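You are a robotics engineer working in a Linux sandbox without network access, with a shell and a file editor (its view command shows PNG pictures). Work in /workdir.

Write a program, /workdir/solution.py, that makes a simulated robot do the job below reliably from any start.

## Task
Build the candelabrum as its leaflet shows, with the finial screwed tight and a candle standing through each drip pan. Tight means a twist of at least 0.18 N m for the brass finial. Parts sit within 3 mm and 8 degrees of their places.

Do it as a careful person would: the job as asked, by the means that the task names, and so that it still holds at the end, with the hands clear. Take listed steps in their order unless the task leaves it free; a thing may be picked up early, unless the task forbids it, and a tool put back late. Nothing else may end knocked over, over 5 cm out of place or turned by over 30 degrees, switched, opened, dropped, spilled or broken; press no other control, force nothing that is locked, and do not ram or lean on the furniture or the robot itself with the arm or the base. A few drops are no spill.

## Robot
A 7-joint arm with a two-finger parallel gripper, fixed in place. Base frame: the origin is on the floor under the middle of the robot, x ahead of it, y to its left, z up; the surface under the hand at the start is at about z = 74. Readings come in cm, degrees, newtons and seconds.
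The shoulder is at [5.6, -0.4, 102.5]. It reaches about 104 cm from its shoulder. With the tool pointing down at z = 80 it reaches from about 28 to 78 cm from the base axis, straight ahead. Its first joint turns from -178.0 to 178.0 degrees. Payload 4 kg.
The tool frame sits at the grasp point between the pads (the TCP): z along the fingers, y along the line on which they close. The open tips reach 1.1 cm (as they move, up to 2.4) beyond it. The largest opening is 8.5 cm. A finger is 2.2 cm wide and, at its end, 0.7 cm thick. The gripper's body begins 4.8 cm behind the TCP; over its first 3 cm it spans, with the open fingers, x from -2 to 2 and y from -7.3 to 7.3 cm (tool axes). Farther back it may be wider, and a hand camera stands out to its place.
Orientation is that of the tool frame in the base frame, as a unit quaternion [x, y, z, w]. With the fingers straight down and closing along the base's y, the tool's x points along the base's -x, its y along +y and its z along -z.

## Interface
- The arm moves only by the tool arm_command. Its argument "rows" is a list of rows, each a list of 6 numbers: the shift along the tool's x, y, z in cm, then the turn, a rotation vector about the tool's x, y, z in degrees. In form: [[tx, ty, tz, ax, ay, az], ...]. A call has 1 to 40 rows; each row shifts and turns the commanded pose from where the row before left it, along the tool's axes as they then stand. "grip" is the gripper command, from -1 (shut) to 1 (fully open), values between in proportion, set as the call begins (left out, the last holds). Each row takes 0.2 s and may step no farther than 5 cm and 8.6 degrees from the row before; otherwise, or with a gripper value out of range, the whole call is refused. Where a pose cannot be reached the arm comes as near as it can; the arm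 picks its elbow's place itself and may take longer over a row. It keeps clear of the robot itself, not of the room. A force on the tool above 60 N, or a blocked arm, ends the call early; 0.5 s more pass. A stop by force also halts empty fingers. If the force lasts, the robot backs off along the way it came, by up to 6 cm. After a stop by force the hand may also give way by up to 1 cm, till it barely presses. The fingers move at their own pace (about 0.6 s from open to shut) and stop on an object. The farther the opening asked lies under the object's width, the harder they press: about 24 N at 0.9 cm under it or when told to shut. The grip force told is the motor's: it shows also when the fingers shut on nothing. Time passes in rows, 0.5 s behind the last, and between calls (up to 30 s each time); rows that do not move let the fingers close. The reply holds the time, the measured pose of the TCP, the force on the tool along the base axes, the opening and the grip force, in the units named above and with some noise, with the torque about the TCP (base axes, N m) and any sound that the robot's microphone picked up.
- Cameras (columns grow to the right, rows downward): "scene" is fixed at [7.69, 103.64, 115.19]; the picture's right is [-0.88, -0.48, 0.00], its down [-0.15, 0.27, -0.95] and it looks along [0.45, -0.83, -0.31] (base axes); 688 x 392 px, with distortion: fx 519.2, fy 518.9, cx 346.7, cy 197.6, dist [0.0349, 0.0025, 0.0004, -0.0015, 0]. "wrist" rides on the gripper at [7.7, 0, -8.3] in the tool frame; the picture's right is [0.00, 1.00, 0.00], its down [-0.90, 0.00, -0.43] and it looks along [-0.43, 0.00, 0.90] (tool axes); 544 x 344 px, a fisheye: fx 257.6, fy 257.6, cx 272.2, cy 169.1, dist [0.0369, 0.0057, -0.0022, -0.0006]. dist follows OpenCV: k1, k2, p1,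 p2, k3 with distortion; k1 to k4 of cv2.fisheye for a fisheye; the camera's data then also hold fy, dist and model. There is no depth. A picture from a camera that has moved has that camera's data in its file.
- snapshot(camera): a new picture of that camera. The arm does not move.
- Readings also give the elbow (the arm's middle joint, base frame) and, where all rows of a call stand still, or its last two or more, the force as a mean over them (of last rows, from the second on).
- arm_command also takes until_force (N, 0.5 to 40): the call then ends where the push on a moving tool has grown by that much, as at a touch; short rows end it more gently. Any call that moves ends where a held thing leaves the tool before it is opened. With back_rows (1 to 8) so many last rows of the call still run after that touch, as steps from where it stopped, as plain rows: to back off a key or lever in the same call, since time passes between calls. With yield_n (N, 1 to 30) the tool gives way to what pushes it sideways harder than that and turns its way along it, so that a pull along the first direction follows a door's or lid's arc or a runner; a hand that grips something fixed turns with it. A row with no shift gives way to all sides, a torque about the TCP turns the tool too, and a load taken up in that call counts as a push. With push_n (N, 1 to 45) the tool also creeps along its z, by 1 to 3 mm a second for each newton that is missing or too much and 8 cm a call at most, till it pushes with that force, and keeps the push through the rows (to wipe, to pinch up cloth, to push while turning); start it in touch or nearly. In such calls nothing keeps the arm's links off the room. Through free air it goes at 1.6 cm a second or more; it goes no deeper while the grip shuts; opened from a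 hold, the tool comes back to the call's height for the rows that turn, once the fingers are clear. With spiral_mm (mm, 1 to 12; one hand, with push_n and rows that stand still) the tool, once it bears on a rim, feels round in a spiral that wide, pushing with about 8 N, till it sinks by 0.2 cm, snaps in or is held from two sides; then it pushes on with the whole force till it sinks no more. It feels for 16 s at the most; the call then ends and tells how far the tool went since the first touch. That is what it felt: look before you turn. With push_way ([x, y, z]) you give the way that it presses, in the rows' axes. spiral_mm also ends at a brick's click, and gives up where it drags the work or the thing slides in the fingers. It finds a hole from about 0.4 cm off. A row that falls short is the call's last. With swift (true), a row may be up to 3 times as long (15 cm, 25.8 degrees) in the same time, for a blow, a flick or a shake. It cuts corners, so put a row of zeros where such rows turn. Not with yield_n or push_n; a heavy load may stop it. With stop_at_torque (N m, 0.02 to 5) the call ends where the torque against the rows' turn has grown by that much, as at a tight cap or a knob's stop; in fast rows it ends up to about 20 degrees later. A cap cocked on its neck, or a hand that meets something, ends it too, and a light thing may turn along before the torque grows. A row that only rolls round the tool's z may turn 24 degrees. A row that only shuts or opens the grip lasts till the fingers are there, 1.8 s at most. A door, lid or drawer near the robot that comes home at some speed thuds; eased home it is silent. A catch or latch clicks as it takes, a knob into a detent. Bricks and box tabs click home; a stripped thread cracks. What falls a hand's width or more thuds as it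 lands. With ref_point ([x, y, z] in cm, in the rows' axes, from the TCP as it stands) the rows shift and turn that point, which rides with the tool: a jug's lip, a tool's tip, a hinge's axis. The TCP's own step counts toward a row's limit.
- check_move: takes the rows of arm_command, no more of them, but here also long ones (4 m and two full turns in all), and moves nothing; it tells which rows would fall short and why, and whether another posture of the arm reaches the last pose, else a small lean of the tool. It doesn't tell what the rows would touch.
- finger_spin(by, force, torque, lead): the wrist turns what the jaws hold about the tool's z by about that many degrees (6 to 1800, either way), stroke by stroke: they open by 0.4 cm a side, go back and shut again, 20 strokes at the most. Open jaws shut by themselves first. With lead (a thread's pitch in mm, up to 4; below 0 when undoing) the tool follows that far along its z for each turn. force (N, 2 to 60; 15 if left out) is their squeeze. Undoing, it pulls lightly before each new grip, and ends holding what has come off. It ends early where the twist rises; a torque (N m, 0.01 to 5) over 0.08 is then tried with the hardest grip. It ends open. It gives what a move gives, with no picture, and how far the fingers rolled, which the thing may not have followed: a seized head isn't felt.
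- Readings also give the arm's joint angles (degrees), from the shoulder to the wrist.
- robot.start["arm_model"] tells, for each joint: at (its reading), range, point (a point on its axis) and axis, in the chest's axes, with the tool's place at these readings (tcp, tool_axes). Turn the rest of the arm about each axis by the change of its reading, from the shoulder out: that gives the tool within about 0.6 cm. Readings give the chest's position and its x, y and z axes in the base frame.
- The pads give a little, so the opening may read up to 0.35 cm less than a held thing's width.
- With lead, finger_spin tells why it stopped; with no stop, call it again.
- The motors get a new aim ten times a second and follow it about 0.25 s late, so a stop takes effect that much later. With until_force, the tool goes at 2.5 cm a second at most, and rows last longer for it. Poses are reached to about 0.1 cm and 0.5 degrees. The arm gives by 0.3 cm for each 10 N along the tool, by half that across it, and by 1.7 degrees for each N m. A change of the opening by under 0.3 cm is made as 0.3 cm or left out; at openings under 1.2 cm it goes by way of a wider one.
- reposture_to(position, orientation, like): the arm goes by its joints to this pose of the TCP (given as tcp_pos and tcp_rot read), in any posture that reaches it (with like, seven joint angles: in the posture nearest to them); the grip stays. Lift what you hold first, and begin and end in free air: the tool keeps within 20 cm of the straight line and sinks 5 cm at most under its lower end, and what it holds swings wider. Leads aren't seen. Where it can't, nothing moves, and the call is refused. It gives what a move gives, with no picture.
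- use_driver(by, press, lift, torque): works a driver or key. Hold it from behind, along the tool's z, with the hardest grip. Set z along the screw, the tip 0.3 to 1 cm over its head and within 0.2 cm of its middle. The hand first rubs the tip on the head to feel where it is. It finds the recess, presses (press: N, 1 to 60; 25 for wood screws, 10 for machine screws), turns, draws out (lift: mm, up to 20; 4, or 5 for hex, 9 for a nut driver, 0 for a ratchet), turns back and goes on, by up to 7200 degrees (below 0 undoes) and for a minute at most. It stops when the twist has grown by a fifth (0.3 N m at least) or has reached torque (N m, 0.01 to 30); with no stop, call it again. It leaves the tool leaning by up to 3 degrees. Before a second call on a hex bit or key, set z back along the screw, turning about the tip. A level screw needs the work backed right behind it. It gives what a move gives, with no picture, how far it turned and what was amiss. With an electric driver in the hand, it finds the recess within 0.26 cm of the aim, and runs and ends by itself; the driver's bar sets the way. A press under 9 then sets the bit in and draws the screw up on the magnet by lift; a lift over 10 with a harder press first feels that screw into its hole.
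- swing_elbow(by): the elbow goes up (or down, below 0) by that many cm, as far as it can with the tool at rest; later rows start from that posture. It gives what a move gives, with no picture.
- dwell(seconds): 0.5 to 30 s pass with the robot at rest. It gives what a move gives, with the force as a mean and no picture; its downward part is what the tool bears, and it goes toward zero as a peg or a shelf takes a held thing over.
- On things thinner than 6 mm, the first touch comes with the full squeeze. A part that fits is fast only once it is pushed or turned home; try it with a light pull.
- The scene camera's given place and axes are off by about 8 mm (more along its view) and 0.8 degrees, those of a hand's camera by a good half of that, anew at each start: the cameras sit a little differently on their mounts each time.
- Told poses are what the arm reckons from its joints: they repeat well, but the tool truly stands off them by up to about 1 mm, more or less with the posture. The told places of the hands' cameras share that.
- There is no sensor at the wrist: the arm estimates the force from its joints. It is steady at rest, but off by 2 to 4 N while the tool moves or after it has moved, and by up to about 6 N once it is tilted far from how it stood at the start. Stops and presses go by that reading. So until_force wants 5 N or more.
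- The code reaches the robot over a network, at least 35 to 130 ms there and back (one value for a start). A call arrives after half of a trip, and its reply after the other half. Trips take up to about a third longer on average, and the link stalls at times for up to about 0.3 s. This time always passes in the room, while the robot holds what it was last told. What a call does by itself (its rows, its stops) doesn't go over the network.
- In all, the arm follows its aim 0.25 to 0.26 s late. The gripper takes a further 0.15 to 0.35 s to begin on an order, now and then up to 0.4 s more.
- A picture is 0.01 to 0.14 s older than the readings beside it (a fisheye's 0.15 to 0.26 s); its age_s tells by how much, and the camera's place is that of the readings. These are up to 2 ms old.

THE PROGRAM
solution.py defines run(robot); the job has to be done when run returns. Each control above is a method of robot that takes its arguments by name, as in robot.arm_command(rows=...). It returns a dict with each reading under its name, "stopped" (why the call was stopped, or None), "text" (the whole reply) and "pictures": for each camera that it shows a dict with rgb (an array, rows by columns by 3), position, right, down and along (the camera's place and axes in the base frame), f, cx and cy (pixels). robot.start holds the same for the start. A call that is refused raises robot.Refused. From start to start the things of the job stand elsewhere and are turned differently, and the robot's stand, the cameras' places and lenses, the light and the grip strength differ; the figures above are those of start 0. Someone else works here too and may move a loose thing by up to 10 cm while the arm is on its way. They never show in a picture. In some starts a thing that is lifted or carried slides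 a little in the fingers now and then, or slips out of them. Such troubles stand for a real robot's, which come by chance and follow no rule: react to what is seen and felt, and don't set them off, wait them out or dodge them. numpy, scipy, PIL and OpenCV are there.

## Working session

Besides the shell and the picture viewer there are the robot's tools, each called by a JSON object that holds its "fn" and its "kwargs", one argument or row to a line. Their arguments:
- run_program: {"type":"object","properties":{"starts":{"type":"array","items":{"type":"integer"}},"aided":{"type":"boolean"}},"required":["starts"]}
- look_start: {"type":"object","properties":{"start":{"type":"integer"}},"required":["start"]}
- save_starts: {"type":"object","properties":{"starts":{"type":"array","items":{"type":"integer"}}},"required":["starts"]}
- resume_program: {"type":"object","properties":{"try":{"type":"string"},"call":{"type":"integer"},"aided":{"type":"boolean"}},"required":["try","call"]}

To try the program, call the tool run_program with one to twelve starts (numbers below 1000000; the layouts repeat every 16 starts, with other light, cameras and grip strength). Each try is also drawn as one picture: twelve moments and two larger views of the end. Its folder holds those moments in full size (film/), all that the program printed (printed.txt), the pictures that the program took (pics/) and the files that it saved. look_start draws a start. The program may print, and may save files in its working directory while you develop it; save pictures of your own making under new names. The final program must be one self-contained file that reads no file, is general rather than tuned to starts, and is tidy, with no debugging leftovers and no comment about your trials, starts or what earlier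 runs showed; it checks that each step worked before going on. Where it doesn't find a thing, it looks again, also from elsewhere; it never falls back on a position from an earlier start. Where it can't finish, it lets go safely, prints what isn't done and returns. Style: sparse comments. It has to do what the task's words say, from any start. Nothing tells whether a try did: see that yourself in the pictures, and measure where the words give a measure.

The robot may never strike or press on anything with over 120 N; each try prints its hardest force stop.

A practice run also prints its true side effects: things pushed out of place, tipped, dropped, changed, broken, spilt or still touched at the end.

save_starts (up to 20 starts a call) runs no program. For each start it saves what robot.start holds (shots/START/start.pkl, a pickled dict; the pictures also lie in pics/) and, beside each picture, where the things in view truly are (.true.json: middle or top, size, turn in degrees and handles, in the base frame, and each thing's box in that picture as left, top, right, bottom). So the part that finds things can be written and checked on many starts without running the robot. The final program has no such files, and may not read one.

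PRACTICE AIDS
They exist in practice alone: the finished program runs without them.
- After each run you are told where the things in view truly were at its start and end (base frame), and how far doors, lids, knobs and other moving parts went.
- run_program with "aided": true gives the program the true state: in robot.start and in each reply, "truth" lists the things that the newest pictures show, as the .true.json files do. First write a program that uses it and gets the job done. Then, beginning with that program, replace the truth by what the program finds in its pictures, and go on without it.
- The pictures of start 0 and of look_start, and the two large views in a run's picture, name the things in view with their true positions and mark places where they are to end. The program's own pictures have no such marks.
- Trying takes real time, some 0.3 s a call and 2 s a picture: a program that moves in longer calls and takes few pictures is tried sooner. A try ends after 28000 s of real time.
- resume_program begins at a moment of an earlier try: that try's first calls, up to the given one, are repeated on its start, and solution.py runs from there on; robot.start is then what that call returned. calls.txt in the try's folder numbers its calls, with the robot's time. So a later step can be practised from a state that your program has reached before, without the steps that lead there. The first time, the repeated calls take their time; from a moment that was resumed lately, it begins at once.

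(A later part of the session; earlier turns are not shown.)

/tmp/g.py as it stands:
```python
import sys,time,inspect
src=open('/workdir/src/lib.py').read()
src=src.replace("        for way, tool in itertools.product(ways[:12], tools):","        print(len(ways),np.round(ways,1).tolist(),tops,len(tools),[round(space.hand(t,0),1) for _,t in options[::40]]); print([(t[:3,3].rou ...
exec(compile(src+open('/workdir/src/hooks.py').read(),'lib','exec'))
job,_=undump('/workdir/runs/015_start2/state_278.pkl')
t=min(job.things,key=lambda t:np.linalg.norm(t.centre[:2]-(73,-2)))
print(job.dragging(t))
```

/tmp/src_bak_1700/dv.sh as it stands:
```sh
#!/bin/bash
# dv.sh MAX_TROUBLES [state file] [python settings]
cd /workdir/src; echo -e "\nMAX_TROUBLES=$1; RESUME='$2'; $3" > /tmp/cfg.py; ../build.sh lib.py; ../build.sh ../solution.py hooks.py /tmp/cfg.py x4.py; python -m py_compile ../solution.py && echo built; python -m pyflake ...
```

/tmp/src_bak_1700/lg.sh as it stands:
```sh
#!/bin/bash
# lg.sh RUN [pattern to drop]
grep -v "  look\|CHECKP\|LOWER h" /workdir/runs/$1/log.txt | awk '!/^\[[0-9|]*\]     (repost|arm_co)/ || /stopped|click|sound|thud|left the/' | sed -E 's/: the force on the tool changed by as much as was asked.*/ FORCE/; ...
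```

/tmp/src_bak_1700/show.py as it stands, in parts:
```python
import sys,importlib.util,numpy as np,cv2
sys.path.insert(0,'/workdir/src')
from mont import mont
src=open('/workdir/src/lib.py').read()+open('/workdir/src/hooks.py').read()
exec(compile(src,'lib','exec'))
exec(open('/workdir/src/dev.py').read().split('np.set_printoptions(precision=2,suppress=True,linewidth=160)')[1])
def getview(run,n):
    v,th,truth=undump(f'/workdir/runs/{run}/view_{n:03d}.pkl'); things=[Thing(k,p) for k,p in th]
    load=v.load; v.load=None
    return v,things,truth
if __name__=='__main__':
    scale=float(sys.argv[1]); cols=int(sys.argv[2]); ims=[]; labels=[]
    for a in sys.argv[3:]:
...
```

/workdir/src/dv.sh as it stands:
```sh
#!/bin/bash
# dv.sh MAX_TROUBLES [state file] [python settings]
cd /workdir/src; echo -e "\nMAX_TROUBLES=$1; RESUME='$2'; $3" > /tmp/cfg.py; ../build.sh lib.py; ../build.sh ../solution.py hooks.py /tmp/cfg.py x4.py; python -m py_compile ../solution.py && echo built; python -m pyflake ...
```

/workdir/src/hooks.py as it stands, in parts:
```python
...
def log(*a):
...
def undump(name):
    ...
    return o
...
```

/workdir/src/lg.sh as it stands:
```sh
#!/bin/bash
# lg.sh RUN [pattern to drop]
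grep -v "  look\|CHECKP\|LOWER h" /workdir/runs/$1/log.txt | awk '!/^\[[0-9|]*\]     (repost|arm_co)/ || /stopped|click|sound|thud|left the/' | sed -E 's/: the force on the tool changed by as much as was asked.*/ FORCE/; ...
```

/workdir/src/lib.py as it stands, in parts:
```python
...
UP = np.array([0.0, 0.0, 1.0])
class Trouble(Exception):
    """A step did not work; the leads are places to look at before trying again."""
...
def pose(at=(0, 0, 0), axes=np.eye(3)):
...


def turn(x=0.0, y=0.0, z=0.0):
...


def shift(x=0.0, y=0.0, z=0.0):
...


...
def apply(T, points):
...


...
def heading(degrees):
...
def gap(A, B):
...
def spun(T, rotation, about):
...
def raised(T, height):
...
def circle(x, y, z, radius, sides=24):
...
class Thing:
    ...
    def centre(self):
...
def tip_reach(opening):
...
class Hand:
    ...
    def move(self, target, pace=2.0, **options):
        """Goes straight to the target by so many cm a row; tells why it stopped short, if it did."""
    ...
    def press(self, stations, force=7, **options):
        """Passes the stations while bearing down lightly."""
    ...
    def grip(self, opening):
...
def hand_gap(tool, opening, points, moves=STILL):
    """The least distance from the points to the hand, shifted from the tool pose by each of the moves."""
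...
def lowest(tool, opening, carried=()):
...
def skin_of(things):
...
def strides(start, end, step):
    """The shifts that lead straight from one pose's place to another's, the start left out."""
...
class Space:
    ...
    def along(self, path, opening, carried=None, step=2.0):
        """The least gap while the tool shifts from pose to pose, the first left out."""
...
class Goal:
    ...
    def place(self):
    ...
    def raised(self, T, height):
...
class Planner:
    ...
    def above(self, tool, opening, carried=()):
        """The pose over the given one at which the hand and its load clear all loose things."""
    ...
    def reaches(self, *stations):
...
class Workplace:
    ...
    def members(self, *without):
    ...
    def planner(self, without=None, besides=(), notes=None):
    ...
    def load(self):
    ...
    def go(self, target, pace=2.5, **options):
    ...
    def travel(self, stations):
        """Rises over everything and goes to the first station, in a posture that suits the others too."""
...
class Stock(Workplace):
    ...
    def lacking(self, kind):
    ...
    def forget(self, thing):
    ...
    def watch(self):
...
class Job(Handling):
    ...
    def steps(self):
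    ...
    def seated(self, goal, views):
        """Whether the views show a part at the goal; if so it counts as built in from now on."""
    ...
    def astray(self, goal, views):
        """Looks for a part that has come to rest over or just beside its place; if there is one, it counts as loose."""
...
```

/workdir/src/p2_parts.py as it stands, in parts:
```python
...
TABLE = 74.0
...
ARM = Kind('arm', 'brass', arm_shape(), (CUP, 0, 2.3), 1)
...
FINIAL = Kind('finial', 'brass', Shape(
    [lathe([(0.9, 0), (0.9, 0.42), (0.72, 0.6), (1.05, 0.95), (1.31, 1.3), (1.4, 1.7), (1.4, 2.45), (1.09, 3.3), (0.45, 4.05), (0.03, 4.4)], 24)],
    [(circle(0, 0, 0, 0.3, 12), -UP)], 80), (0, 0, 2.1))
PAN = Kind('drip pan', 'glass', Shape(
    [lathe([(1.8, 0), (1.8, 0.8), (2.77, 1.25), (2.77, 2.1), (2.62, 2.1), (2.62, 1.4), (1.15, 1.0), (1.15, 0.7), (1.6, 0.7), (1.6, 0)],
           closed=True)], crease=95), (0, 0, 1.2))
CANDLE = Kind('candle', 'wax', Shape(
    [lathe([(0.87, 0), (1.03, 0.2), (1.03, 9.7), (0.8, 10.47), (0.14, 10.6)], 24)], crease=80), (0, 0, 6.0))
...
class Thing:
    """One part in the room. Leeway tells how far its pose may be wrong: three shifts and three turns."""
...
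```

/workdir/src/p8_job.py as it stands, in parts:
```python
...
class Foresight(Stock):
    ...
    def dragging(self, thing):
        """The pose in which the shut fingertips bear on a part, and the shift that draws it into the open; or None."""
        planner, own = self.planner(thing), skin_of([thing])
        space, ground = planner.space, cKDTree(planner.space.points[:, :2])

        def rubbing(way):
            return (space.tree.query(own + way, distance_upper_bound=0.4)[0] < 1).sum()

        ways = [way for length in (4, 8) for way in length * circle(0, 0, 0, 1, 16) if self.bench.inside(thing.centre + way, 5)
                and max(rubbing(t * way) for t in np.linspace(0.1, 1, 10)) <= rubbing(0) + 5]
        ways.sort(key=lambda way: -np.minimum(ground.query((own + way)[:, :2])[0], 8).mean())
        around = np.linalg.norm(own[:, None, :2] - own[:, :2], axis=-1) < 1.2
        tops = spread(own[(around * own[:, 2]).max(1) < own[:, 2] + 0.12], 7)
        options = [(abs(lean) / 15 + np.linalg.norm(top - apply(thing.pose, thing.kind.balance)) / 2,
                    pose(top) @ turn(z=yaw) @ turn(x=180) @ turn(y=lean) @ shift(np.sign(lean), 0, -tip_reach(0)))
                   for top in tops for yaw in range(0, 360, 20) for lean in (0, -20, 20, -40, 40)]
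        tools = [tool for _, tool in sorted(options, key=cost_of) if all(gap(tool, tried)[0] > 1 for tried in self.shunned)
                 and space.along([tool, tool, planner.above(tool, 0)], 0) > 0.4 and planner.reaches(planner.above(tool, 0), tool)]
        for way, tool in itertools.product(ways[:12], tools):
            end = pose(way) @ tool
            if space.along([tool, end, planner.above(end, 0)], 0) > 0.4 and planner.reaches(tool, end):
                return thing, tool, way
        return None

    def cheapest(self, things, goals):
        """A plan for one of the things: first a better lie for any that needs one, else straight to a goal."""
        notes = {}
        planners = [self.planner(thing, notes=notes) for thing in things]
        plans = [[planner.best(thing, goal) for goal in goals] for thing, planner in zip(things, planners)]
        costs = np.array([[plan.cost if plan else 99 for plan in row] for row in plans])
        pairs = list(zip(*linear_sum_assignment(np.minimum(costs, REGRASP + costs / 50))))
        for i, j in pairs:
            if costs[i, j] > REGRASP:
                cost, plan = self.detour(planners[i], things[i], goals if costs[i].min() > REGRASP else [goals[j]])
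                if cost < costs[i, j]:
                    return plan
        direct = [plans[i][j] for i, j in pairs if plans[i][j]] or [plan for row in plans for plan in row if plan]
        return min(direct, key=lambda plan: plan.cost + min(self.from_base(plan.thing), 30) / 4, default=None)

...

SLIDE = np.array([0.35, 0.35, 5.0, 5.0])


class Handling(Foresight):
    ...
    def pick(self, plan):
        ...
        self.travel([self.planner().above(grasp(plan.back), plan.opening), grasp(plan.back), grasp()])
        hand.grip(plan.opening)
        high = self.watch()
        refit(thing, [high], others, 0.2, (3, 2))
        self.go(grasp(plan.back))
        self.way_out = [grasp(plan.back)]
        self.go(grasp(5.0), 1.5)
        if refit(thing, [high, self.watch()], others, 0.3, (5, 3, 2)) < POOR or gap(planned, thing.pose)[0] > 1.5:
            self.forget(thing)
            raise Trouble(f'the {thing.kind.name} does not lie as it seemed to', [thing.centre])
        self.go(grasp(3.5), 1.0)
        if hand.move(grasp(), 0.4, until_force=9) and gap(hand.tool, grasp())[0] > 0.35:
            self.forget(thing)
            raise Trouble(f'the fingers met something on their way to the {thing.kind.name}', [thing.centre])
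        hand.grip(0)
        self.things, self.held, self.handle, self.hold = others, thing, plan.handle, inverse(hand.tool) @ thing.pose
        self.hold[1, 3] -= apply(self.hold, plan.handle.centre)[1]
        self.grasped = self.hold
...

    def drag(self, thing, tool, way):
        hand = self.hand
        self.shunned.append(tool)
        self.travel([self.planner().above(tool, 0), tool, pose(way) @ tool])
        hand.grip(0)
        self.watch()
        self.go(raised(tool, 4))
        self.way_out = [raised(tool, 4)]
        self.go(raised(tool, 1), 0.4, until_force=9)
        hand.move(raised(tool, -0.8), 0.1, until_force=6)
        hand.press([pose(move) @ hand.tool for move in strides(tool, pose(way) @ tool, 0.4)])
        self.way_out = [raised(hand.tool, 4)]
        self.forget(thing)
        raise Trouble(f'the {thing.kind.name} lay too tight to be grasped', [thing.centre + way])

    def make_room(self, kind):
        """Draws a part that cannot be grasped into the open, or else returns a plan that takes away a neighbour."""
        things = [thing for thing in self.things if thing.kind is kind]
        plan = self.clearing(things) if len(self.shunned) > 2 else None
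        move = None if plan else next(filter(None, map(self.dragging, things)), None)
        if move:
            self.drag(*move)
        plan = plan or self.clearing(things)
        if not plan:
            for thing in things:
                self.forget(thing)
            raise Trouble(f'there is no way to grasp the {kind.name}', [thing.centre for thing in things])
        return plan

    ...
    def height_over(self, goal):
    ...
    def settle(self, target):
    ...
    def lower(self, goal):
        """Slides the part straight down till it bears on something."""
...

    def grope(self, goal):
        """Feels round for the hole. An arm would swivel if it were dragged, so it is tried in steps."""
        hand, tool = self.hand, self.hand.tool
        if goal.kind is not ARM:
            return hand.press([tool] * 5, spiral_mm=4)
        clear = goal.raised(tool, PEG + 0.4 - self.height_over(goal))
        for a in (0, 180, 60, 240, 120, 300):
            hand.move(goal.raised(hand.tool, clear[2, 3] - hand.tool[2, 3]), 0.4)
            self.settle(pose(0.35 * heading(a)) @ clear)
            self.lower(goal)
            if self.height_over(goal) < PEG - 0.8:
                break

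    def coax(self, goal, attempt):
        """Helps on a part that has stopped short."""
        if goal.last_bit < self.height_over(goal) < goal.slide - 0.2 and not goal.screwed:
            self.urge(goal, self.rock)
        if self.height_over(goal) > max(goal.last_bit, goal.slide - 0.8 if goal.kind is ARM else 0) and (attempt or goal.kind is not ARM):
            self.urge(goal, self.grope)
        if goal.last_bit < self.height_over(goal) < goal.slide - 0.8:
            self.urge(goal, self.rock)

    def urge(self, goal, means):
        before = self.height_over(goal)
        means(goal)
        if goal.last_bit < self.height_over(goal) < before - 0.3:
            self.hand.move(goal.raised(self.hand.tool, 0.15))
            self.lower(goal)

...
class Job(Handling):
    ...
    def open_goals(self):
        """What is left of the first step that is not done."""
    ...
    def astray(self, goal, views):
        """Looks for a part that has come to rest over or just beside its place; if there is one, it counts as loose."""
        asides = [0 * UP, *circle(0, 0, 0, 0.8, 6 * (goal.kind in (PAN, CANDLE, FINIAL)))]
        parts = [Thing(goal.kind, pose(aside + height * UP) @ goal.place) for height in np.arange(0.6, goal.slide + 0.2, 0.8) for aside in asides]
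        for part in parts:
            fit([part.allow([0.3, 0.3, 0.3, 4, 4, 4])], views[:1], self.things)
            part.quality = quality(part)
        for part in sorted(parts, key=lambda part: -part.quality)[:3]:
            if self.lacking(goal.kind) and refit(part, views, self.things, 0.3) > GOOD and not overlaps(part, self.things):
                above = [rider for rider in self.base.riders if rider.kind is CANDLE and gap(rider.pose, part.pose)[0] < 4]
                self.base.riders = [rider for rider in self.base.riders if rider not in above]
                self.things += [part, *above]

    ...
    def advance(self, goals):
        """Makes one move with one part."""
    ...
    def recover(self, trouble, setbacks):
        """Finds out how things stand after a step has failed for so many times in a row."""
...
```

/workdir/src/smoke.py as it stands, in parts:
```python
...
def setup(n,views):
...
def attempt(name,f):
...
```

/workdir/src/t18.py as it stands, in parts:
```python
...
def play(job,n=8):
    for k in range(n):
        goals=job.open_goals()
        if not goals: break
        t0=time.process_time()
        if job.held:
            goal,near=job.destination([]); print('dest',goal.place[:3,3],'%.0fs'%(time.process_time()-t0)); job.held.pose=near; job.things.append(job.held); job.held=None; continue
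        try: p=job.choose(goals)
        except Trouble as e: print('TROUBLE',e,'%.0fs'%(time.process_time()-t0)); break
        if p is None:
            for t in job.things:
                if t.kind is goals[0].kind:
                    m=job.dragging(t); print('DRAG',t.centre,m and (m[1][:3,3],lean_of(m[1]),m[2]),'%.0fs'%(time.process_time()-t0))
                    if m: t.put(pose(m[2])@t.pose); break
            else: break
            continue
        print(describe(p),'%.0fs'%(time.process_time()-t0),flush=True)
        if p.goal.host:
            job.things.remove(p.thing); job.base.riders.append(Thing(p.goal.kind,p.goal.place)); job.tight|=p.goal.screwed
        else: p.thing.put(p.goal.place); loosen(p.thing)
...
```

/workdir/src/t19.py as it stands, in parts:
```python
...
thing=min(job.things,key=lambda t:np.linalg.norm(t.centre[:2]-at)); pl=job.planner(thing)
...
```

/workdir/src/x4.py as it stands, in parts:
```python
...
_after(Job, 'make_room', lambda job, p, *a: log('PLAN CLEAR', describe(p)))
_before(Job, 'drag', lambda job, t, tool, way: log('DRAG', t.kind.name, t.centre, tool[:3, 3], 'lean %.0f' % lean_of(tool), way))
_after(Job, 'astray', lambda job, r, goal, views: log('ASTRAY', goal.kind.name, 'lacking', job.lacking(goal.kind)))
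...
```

```bash
cd /workdir/src; python -c "
import json,glob
d=json.load(open(glob.glob('../shots/2/pics/*scene.true.json')[0]))
for t in (d['things'] if isinstance(d,dict) and 'things' in d else d):
    if not any(k in t['name'] for k in ('candle','pan','arm')): print(t)" | cut -c1-220; W=130 ./lg.sh 015_start2 | grep -n "TROUBLE\|PLAN\|PUT" | tail -12; grep "look" ../runs/015_start2/log.txt | sed -n '44,60p' | tr '\n' ' '; python show.py 1.2 2 015_start2:50,51,52,53
```

```text
{'name': 'marble base', 'centre': [64.5, 1.8, 83.7], 'size': [12.5, 12.5, 19.4], 'yaw': -175.0, 'tilt': 0, 'foot_top_z': [74.0, 93.4], 'box': [361, 138, 441, 240]}
{'name': 'blue glass stem', 'centre': [51.1, 5.6, 77.3], 'size': [5.0, 5.0, 6.6], 'yaw': 33.0, 'tilt': 0, 'foot_top_z': [74.0, 80.6], 'box': [326, 197, 349, 231]}
{'name': 'blue glass crown', 'centre': [48.9, -18.8, 76.0], 'size': [5.2, 5.2, 4.0], 'yaw': 79.0, 'tilt': 0, 'foot_top_z': [74.0, 78.0], 'box': [372, 266, 404, 294]}
106:[278|40] PLAN arm at [24.04 38.08 75.67] tilt 69 cost 1.8 (pick lean -29 roll -0, o1.6, b5) -> GOAL
108:[292|41] PUT arm [62.53 1.74 88.15] lean 40
118:[312|44] TROUBLE there is no way to grasp the arm []
120:[312|47] TROUBLE there is no way to grasp the arm []
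123:[344|51] TROUBLE there is no way to grasp the arm []
125:[344|52] TROUBLE there is no way to grasp the arm []
127:[344|55] TROUBLE there is no way to grasp the arm []
130:[374|59] TROUBLE there is no way to grasp the arm []
132:[374|61] TROUBLE there is no way to grasp the arm []
134:[374|63] TROUBLE there is no way to grasp the arm []
137:[404|67] TROUBLE there is no way to grasp the arm []
149: if DEV['troubles'] > MAX_TROUBLES: raise SystemExit
[233|28]   look 44 [238|28]   look 45 [251|29]   look 46 [255|32]   look 47 [259|33]   look 48 [263|33]   look 49 [267|33]   look 50 [270|35]   look 51 [274|35]   look 52 [278|35]   look 53 [283|40]   look 54 [287|40]   look 55 [297|41]   look 56 [300|41]   look 57 [308|42]   look 58 [312|42]   look 59 [317|47]   look 60 
```

View /workdir/v/a.png

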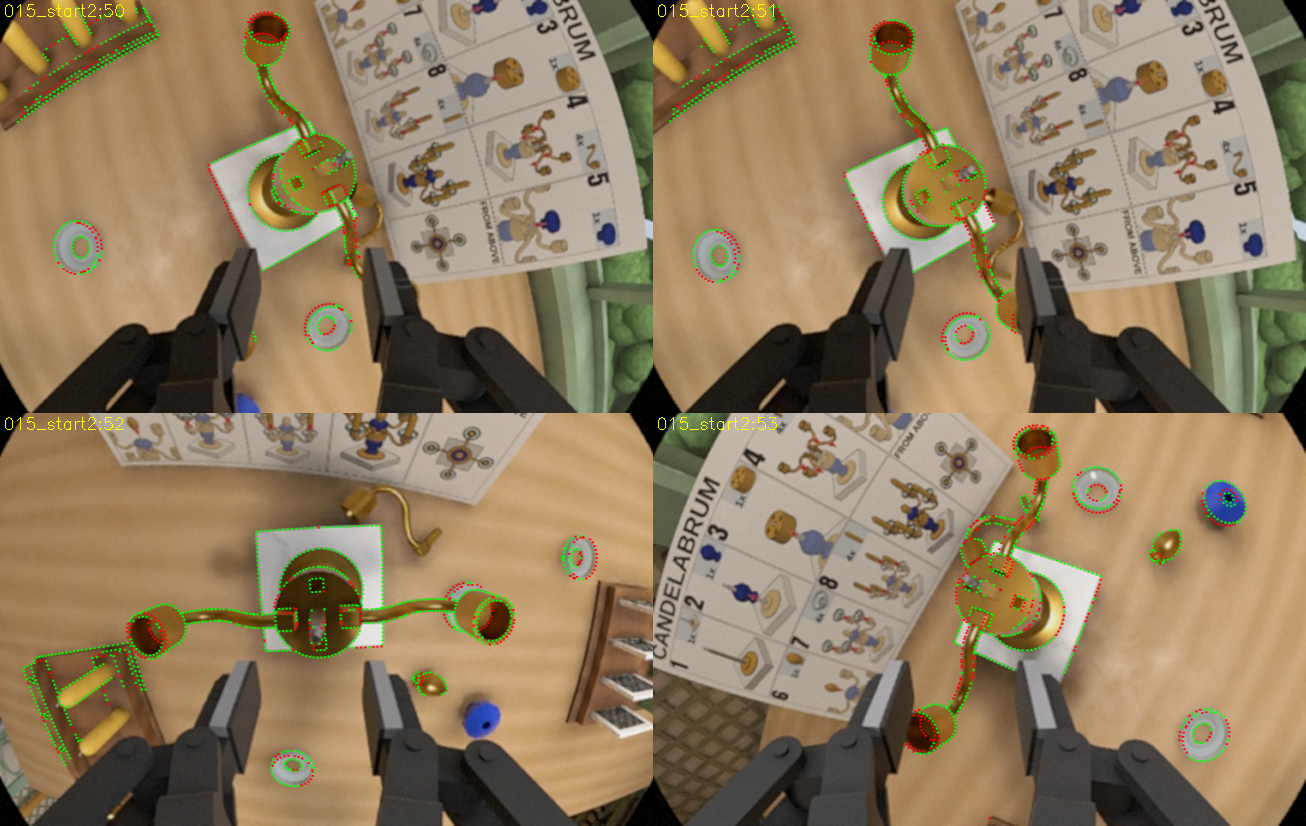

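```bash
cd /workdir/src; sed -i 's/for lean in (0, -20, 20, -40, 40)\]/for lean in range(-60, 61, 20)]/' p8_job.py; ./dv.sh 12 "" ""; python /tmp/g.py | tail -3 | cut -c1-600
```

```text
built
 [ 73.67  -6.93  75.08]] 1 [0.0, 0.0, 0.0, 0.0, 0.0, 0.0, 0.0, np.float64(-1.6), 0.0, 0.0, 0.0, 0.0, 0.0, 0.0, np.float64(-1.7), 0.0, 0.0, 0.0, 0.0, 0.0, 0.0, np.float64(-1.8), 0.0]
[([72.6, -0.6, 79.6], 0, 120)]
None
```

```bash
cd /workdir/src; cat > /tmp/g2.py <<'E'
exec(compile(open('/workdir/src/lib.py').read()+open('/workdir/src/hooks.py').read(),'lib','exec'))
job,_=undump('/workdir/runs/015_start2/state_278.pkl')
t=min(job.things,key=lambda t:np.linalg.norm(t.centre[:2]-(73,-2)))
pts=skin_of(job.members(t)); cl=job.bench.clutter
print([(y,cl[(abs(cl[:,1]-y)<.5)&(cl[:,0]>60)&(cl[:,0]<100)][:,0].min(initial=999)) for y in range(-30,10,3)])
print([(z,cl[(abs(cl[:,1]+8)<.5)&(cl[:,2]>=z)&(cl[:,0]>60)][:,0].min(initial=999)) for z in range(75,104,3)])
for top in [(71.52,-10.45,74.7),(68.29,-8.93,75.25)]:
  for lean in range(-60,61,20):
    row=[]
    for yaw in range(0,360,20):
        T=pose(top) @ turn(z=yaw) @ turn(x=180) @ turn(y=lean) @ shift(np.sign(lean), 0, -tip_reach(0))
        row.append('%.0f/%.0f/%.0f'%(hand_gap(T,0,pts),hand_gap(T,0,cl),lowest(T,0)-74))
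    print(lean,' '.join(row))
E
python /tmp/g2.py | sed 's/np.float64//g'
```

```text
[(-30, (999.0)), (-27, (999.0)), (-24, (999.0)), (-21, (999.0)), (-18, (999.0)), (-15, (76.22753770086526)), (-12, (75.22753770086526)), (-9, (76.22753770086526)), (-6, (76.22753770086526)), (-3, (76.22753770086526)), (0, (77.22753770086526)), (3, (77.22753770086526)), (6, (78.22753770086526)), (9, (78.22753770086526))]
[(75, (76.22753770086526)), (78, (76.22753770086526)), (81, (76.22753770086526)), (84, (78.22753770086526)), (87, (80.22753770086526)), (90, (81.22753770086526)), (93, (83.22753770086526)), (96, (84.22753770086526)), (99, (86.22753770086526)), (102, (87.22753770086526))]
-60 3/0/-2 3/0/-2 2/0/-2 0/0/-2 0/0/-2 0/0/-2 0/2/-2 0/2/-2 0/3/-2 0/3/-2 0/2/-2 0/2/-2 1/0/-2 0/0/-2 0/0/-2 3/0/-2 3/0/-2 3/0/-2
-40 3/0/1 3/0/1 2/0/1 2/0/1 1/0/1 0/0/1 0/2/1 0/2/1 0/2/1 0/2/1 0/2/1 1/2/1 2/1/1 2/0/1 3/0/1 3/0/1 3/0/1 3/0/1
-20 3/0/1 2/0/1 3/0/1 1/0/1 1/0/1 0/0/1 0/0/1 0/1/1 0/2/1 0/2/1 0/1/1 0/1/1 1/0/1 2/0/1 3/0/1 2/0/1 3/0/1 3/0/1
0 0/0/1 1/0/1 1/0/1 1/0/1 1/0/1 0/0/1 0/0/1 0/0/1 0/0/1 0/0/1 0/1/1 0/0/1 1/0/1 1/0/1 1/0/1 1/0/1 0/0/1 0/0/1
20 0/1/1 0/1/1 0/1/1 0/0/1 0/0/1 0/0/1 0/0/1 0/0/1 0/0/1 0/0/1 0/0/1 0/0/1 0/0/1 0/0/1 0/0/1 0/0/1 0/1/1 0/1/1
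40 0/2/1 0/2/1 0/2/1 1/1/1 2/0/1 3/0/1 2/0/1 3/0/1 3/0/1 3/0/1 2/0/1 2/0/1 2/0/1 1/0/1 0/0/1 0/2/1 0/2/1 0/2/1
60 0/3/1 0/2/1 0/2/1 1/0/1 1/0/1 3/0/1 3/0/1 3/0/1 3/0/1 3/0/1 3/0/1 2/0/1 0/0/1 0/0/1 0/0/1 0/2/1 0/2/1 0/3/1
-60 2/0/-2 1/0/-2 0/0/-2 0/0/-2 0/0/-2 0/3/-2 0/3/-2 0/3/-2 0/3/-2 0/3/-2 0/3/-2 0/3/-2 1/1/-2 0/0/-2 0/0/-2 2/0/-2 3/0/-2 3/0/-2
-40 2/0/1 1/0/1 1/0/1 0/0/1 0/1/1 0/3/1 0/3/1 0/3/1 0/3/1 0/3/1 0/3/1 0/3/1 1/3/1 1/2/1 1/0/1 2/0/1 3/0/1 3/0/1
-20 0/0/1 0/0/1 0/0/1 0/1/1 0/2/1 0/3/1 0/3/1 0/3/1 0/3/1 0/3/1 0/3/1 0/3/1 0/3/1 0/2/1 0/1/1 0/1/1 0/0/1 0/0/1
0 0/0/1 0/0/1 0/2/1 0/2/1 0/2/1 0/2/1 0/2/1 0/3/1 0/3/1 0/3/1 0/3/1 0/2/1 0/2/1 0/2/1 0/2/1 0/2/1 0/1/1 0/0/1
20 0/3/1 0/3/1 0/3/1 0/3/1 0/2/1 0/1/1 0/1/1 0/1/1 0/1/1 0/1/1 0/1/1 0/1/1 0/1/1 0/2/1 0/3/1 0/3/1 0/3/1 0/3/1
40 0/3/1 0/3/1 0/3/1 0/3/1 0/2/1 0/0/1 0/0/1 0/0/1 0/0/1 0/0/1 0/0/1 0/0/1 0/0/1 0/1/1 0/3/1 0/3/1 0/3/1 0/3/1
60 0/3/1 0/3/1 0/3/1 1/1/1 0/0/1 0/0/1 2/0/1 3/0/1 3/0/1 2/0/1 1/0/1 0/0/1 0/0/1 0/0/1 0/3/1 0/3/1 0/3/1 0/3/1
```

```bash
cd /workdir/src; python - <<'E'
def sub(f,a,b):
    s=open(f).read(); assert s.count(a)==1,(f,a,s.count(a)); open(f,'w').write(s.replace(a,b))
s=open('p8_job.py').read()
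a=s[s.index("        tools = [tool for _, tool in sorted(options, key=cost_of) if all(gap"):s.index("    def cheapest(")]
sub('p8_job.py',a,"""        starts = [(tool, back) for _, tool in sorted(options, key=cost_of) for back in (3, 15)
                  if all(gap(tool, tried)[0] > 1 for tried in self.shunned) and accessible(tool, back)]
        for way, (tool, back) in itertools.product(ways[:12], starts):
            if space.along([tool, pose(way) @ tool], 0) > 0.4 and accessible(pose(way) @ tool, back):
                return thing, tool, back, way
        return None

""")
sub('p8_job.py',"""        ways = [way for length in (4, 8)""","""        def accessible(tool, back):
            path = [tool, tool, raised(tool, 1), raised(tool, 1) @ shift(z=-back)]
            high = planner.above(path[-1], 0)
            return space.along([*path, high], 0) > 0.4 and planner.reaches(high, path[-1], tool)

        ways = [way for length in (4, 8)""")
sub('p8_job.py','''"""The pose in which the shut fingertips bear on a part, and the shift that draws it into the open; or None."""''',
'''"""How the shut fingertips can bear on a part, and the shift that then draws it into the open; or None."""''')
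s=open('p8_job.py').read()
a=s[s.index("    def drag(self"):s.index("        self.forget(thing)\n        raise Trouble(f'the {thing.kind.name} lay too")]
sub('p8_job.py',a,"""    def drag(self, thing, tool, back, way):
        hand, before = self.hand, raised(tool, 1) @ shift(z=-back)
        self.shunned.append(tool)
        self.travel([self.planner().above(before, 0), before, tool])
        self.watch()
        hand.grip(0)
        self.go(before)
        self.way_out = [before]
        self.go(raised(tool, 1), 0.4, until_force=9)
        hand.move(raised(tool, -0.6), 0.1, until_force=6)
        hand.press([pose(move) @ hand.tool for move in strides(tool, pose(way) @ tool, 0.4)])
        self.way_out = [raised(hand.tool, 1), raised(hand.tool, 1) @ shift(z=-back)]
""")
sub('x4.py',"lambda job, t, tool, way: log('DRAG'","lambda job, t, tool, back, way: log('DRAG'")
sub('t18.py',"m[2]),'%.0fs'","m[2:]),'%.0fs'")
sub('t18.py',"pose(m[2])","pose(m[3])")
E
./dv.sh 12 "" ""; python t18.py ../runs/015_start2/state_278.pkl 7
```

```text
built
arm at [24.04 38.08 75.67] tilt 69 cost 1.8 (pick lean -29 roll -0, o1.6, b5) -> GOAL 4s
DRAG [73.36 -1.72 75.48] (array([70.95, -7.79, 77.79]), np.float64(-40.000000000136595), (15, array([-0., -4.,  0.]))) 5s
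DRAG [73.36 -5.72 75.48] (array([ 71.52, -14.45,  77.19]), np.float64(0.00011459665254114654), (3, array([-3.06, -7.39,  0.  ]))) 6s
SPARE arm at [ 70.3  -13.11  75.48] tilt 82 cost 3.2 (pick lean 1 roll -0, o1.6, b5) -> park [ 37.12 -54.2   74.61] tilt 85 4s
arm at [ 31.06 -48.28  75.53] tilt 85 cost 6.6 (pick lean 38 roll -15, o1.6, b5) -> GOAL 1s
crown at [ 48.94 -18.66  76.6 ] tilt 0 cost 0.9 (pick lean -0 roll -0, o1.6, b5) -> GOAL 0s
finial at [ 53.49 -11.33  75.41] tilt 83 cost 3.1 (pick lean -43 roll 0, o1.6, b5) -> park [ 50.23 -24.65  74.  ] tilt 0 0s
```

```bash
cd /workdir/src; grep "look" ../runs/015_start14/log.txt | awk -F'[][|]' '$2>730 && $2<830' | tr '\n' ' '; cat > /tmp/as.py <<'E'
import sys,time
exec(compile(open('/workdir/src/lib.py').read()+open('/workdir/src/hooks.py').read(),'lib','exec'))
R='/workdir/runs/015_start14'
job,_=undump(R+'/state_697.pkl'); job.held=None
ns=list(map(int,sys.argv[1:])); views=[undump(R+'/view_%03d.pkl'%n)[0] for n in ns]
print([(t['name'],t['centre'],t['tilt']) for t in undump(R+'/view_%03d.pkl'%ns[0])[2] if abs(t['centre'][0]-50.5)<2])
for v in views: v.lens=job.hand.lens
for goals in list(job.steps())[-2:]:
    for g in goals:
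        if abs(g.place[0,3]-50.8)<1:
            t0=time.time(); print(g.kind.name,job.seated(g,views),job.lacking(g.kind)); job.astray(g,views); print([(t.kind.name,t.centre,round(t.tilt),round(t.quality,2)) for t in job.things],time.time()-t0)
import t18
E
sed -i '$d' /tmp/as.py; echo 'src=open("/workdir/src/t18.py").read(); exec(src[src.index("def play"):src.index("if __name__")]); play(job,4)' >> /tmp/as.py
```

```text
[731|101]   look 128 [735|101]   look 129 [738|102]   look 130 [742|102]   look 131 [746|102]   look 132 [746|114] TROUBLE the finished piece does not look right [array([50.86, 12.42, 90.97]), array([50.91, 12.42, 89.53])] [749|114]   look 133 [753|114]   look 134 [757|114]   look 135 [760|116]   look 136 [764|116]   look 137 [768|117]   look 138 [771|120]   look 139 [775|120]   look 140 [779|120]   look 141 [782|122]   look 142 [786|122]   look 143 [790|122]   look 144 [793|125]   look 145 [797|125]   look 146 [801|125]   look 147 [804|128]   look 148 [808|129]   look 149 [812|129]   look 150 [815|131]   look 151 [819|131]   look 152 [823|131]   look 153 [827|133]   look 154 
```

```bash
cd /workdir/src; python /tmp/as.py 133 134 135; python show.py 1.2 3 015_start14:133,134,135
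```

```text
[('short yellow candle', [49.7, 12.7, 97.1], 2), ('glass drip pan', [50.0, 12.6, 91.7], 42)]
drip pan False 1
[('marble base', array([61.1 , 11.75, 75.98]), 0, np.float64(0.65)), ('rack', array([63.09, 46.15, 74.99]), 0, np.float64(0.77))] 1.662903070449829
candle False 1
[('marble base', array([61.1 , 11.75, 75.98]), 0, np.float64(0.68)), ('rack', array([63.09, 46.15, 74.99]), 0, np.float64(0.77)), ('candle', array([49.67, 12.64, 97.83]), 2, np.float64(0.79))] 1.8007214069366455
TROUBLE the drip pan was not found 0s
```

```bash
cd /workdir/src; python - <<'E'
def sub(f,a,b):
    s=open(f).read(); assert s.count(a)==1,(f,a,s.count(a)); open(f,'w').write(s.replace(a,b))
s=open('p8_job.py').read()
a=s[s.index("    def grope(self"):s.index("    def urge(")]
sub('p8_job.py',a,'''    def grope(self, goal):
        """Feels round for the hole: by sliding, or in steps for a part that would swivel or sweep a pan along."""
        hand, tool = self.hand, self.hand.tool
        if goal.kind not in PEGGED:
            return hand.press([tool] * 5, spiral_mm=4)
        clear = goal.raised(tool, goal.slide + 0.4 - self.height_over(goal))
        for a in (0, 180, 60, 240, 120, 300):
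            hand.move(goal.raised(hand.tool, clear[2, 3] - hand.tool[2, 3]), 0.4)
            self.settle(pose(0.3 * heading(a)) @ clear)
            self.lower(goal)
            if self.height_over(goal) < ENTERED:
                break

    def coax(self, goal, attempt):
        """Helps on a part that has stopped short."""
        pegged = goal.kind in PEGGED
        if goal.last_bit < self.height_over(goal) < goal.slide - 0.2:
            self.urge(goal, self.rock)
        if self.height_over(goal) > (ENTERED if pegged else goal.last_bit) and (attempt or not pegged):
            self.urge(goal, self.grope)
        if goal.last_bit < self.height_over(goal) < (ENTERED if pegged else goal.slide - 0.8):
            self.urge(goal, self.rock)

''')
sub('p8_job.py',"SLIDE = np.array([0.35, 0.35, 5.0, 5.0])\n","SLIDE = np.array([0.35, 0.35, 5.0, 5.0])\nPEGGED, ENTERED = (ARM, CANDLE), 1.5\n")
sub('p8_job.py',"""        asides = [0 * UP, *circle(0, 0, 0, 0.8, 6 * (goal.kind in (PAN, CANDLE, FINIAL)))]
        parts = [Thing(goal.kind, pose(aside + height * UP) @ goal.place) for height in np.arange(0.6, goal.slide + 0.2, 0.8) for aside in asides]
""","""        asides = [0 * UP, *circle(0, 0, 0, 0.8, 6 * (goal.kind in (PAN, CANDLE, FINIAL)))]
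        places = [pose(aside + height * UP) @ goal.place for height in np.arange(0.6, goal.slide + 0.2, 0.8) for aside in asides]
        places += [spun(pose(aside) @ goal.place, tip * np.cross(UP, aside), apply(goal.place, PAN.anchor))
                   for aside in asides[1:] for tip in (25, 50) if goal.kind is PAN]
        parts = [Thing(goal.kind, place) for place in places]
""")
E
./dv.sh 12 "" ""; python /tmp/as.py 133 134 135
```

```text
built
[('short yellow candle', [49.7, 12.7, 97.1], 2), ('glass drip pan', [50.0, 12.6, 91.7], 42)]
drip pan False 1
[('marble base', array([61.1 , 11.75, 75.98]), 0, np.float64(0.65)), ('rack', array([63.09, 46.15, 74.99]), 0, np.float64(0.77)), ('drip pan', array([49.86, 12.57, 91.82]), 41, np.float64(0.68))] 1.919858455657959
candle False 1
[('marble base', array([61.1 , 11.75, 75.98]), 0, np.float64(0.69)), ('rack', array([63.09, 46.15, 74.99]), 0, np.float64(0.77)), ('drip pan', array([49.86, 12.57, 91.82]), 41, np.float64(0.68)), ('candle', array([49.67, 12.62, 97.94]), 2, np.float64(0.81))] 2.0787577629089355
DRAG [49.86 12.57 91.82] None 6s
```

View /workdir/v/a.png

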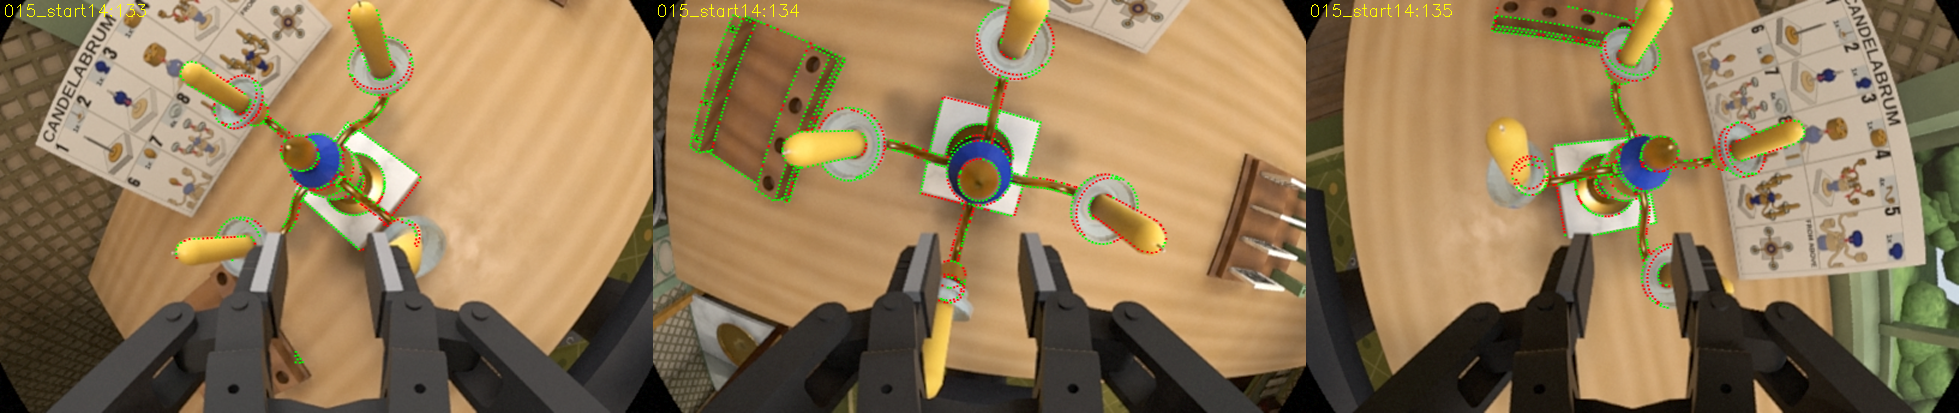

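```bash
cd /workdir/src; python - <<'E'
def sub(f,a,b):
    s=open(f).read(); assert s.count(a)==1,(f,a,s.count(a)); open(f,'w').write(s.replace(a,b))
sub('p8_job.py',"move = None if plan else next(filter(None, map(self.dragging, things)), None)",
 "move = None if plan else next(filter(None, (self.dragging(thing) for thing in things if thing.bottom < TABLE + 4)), None)")
E
cat >> smoke.py <<'E'
R='/workdir/runs/015_start2'
j=setup(278,[52,53]); j.things=[t for t in j.things if t.kind is not ARM or t.centre[0]>60]; j.watch=j.look; attempt('drag',lambda:j.advance(j.open_goals())); attempt('rec',lambda:j.recover(Trouble('x',[np.array([73.,-2,75])]),1)); print([t.kind.name for t in j.things])
E
./dv.sh 14 "" ""; timeout 550 python smoke.py 2>&1 | tail -20; grep -h "DRAG\|ASTRAY" /tmp/sm/log.txt | tail -3; free -m
```

```text
built
advance Trouble the finial does not go home
False 7
advance2 None
unscrew Trouble the finial does not screw down
retire None
inspect Trouble the finished piece does not look right
recover None
coax None
candle Trouble the candle does not sit right
drag Trouble the arm lay too tight to be grasped
rec None
['marble base', 'rack', 'crown', 'candle', 'candle', 'candle', 'candle', 'drip pan', 'drip pan', 'drip pan', 'drip pan', 'finial', 'arm', 'arm']
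[147|105] DRAG arm [73.36 -1.72 75.48] [70.95 -7.79 77.79] lean -40 [-0. -4.  0.]
[164|107] ASTRAY arm lacking 2
[164|108] ASTRAY arm lacking 2
               total        used        free      shared  buff/cache   available
Mem:            3987         388        3399          13         431        3598
Swap:              0           0           0
```

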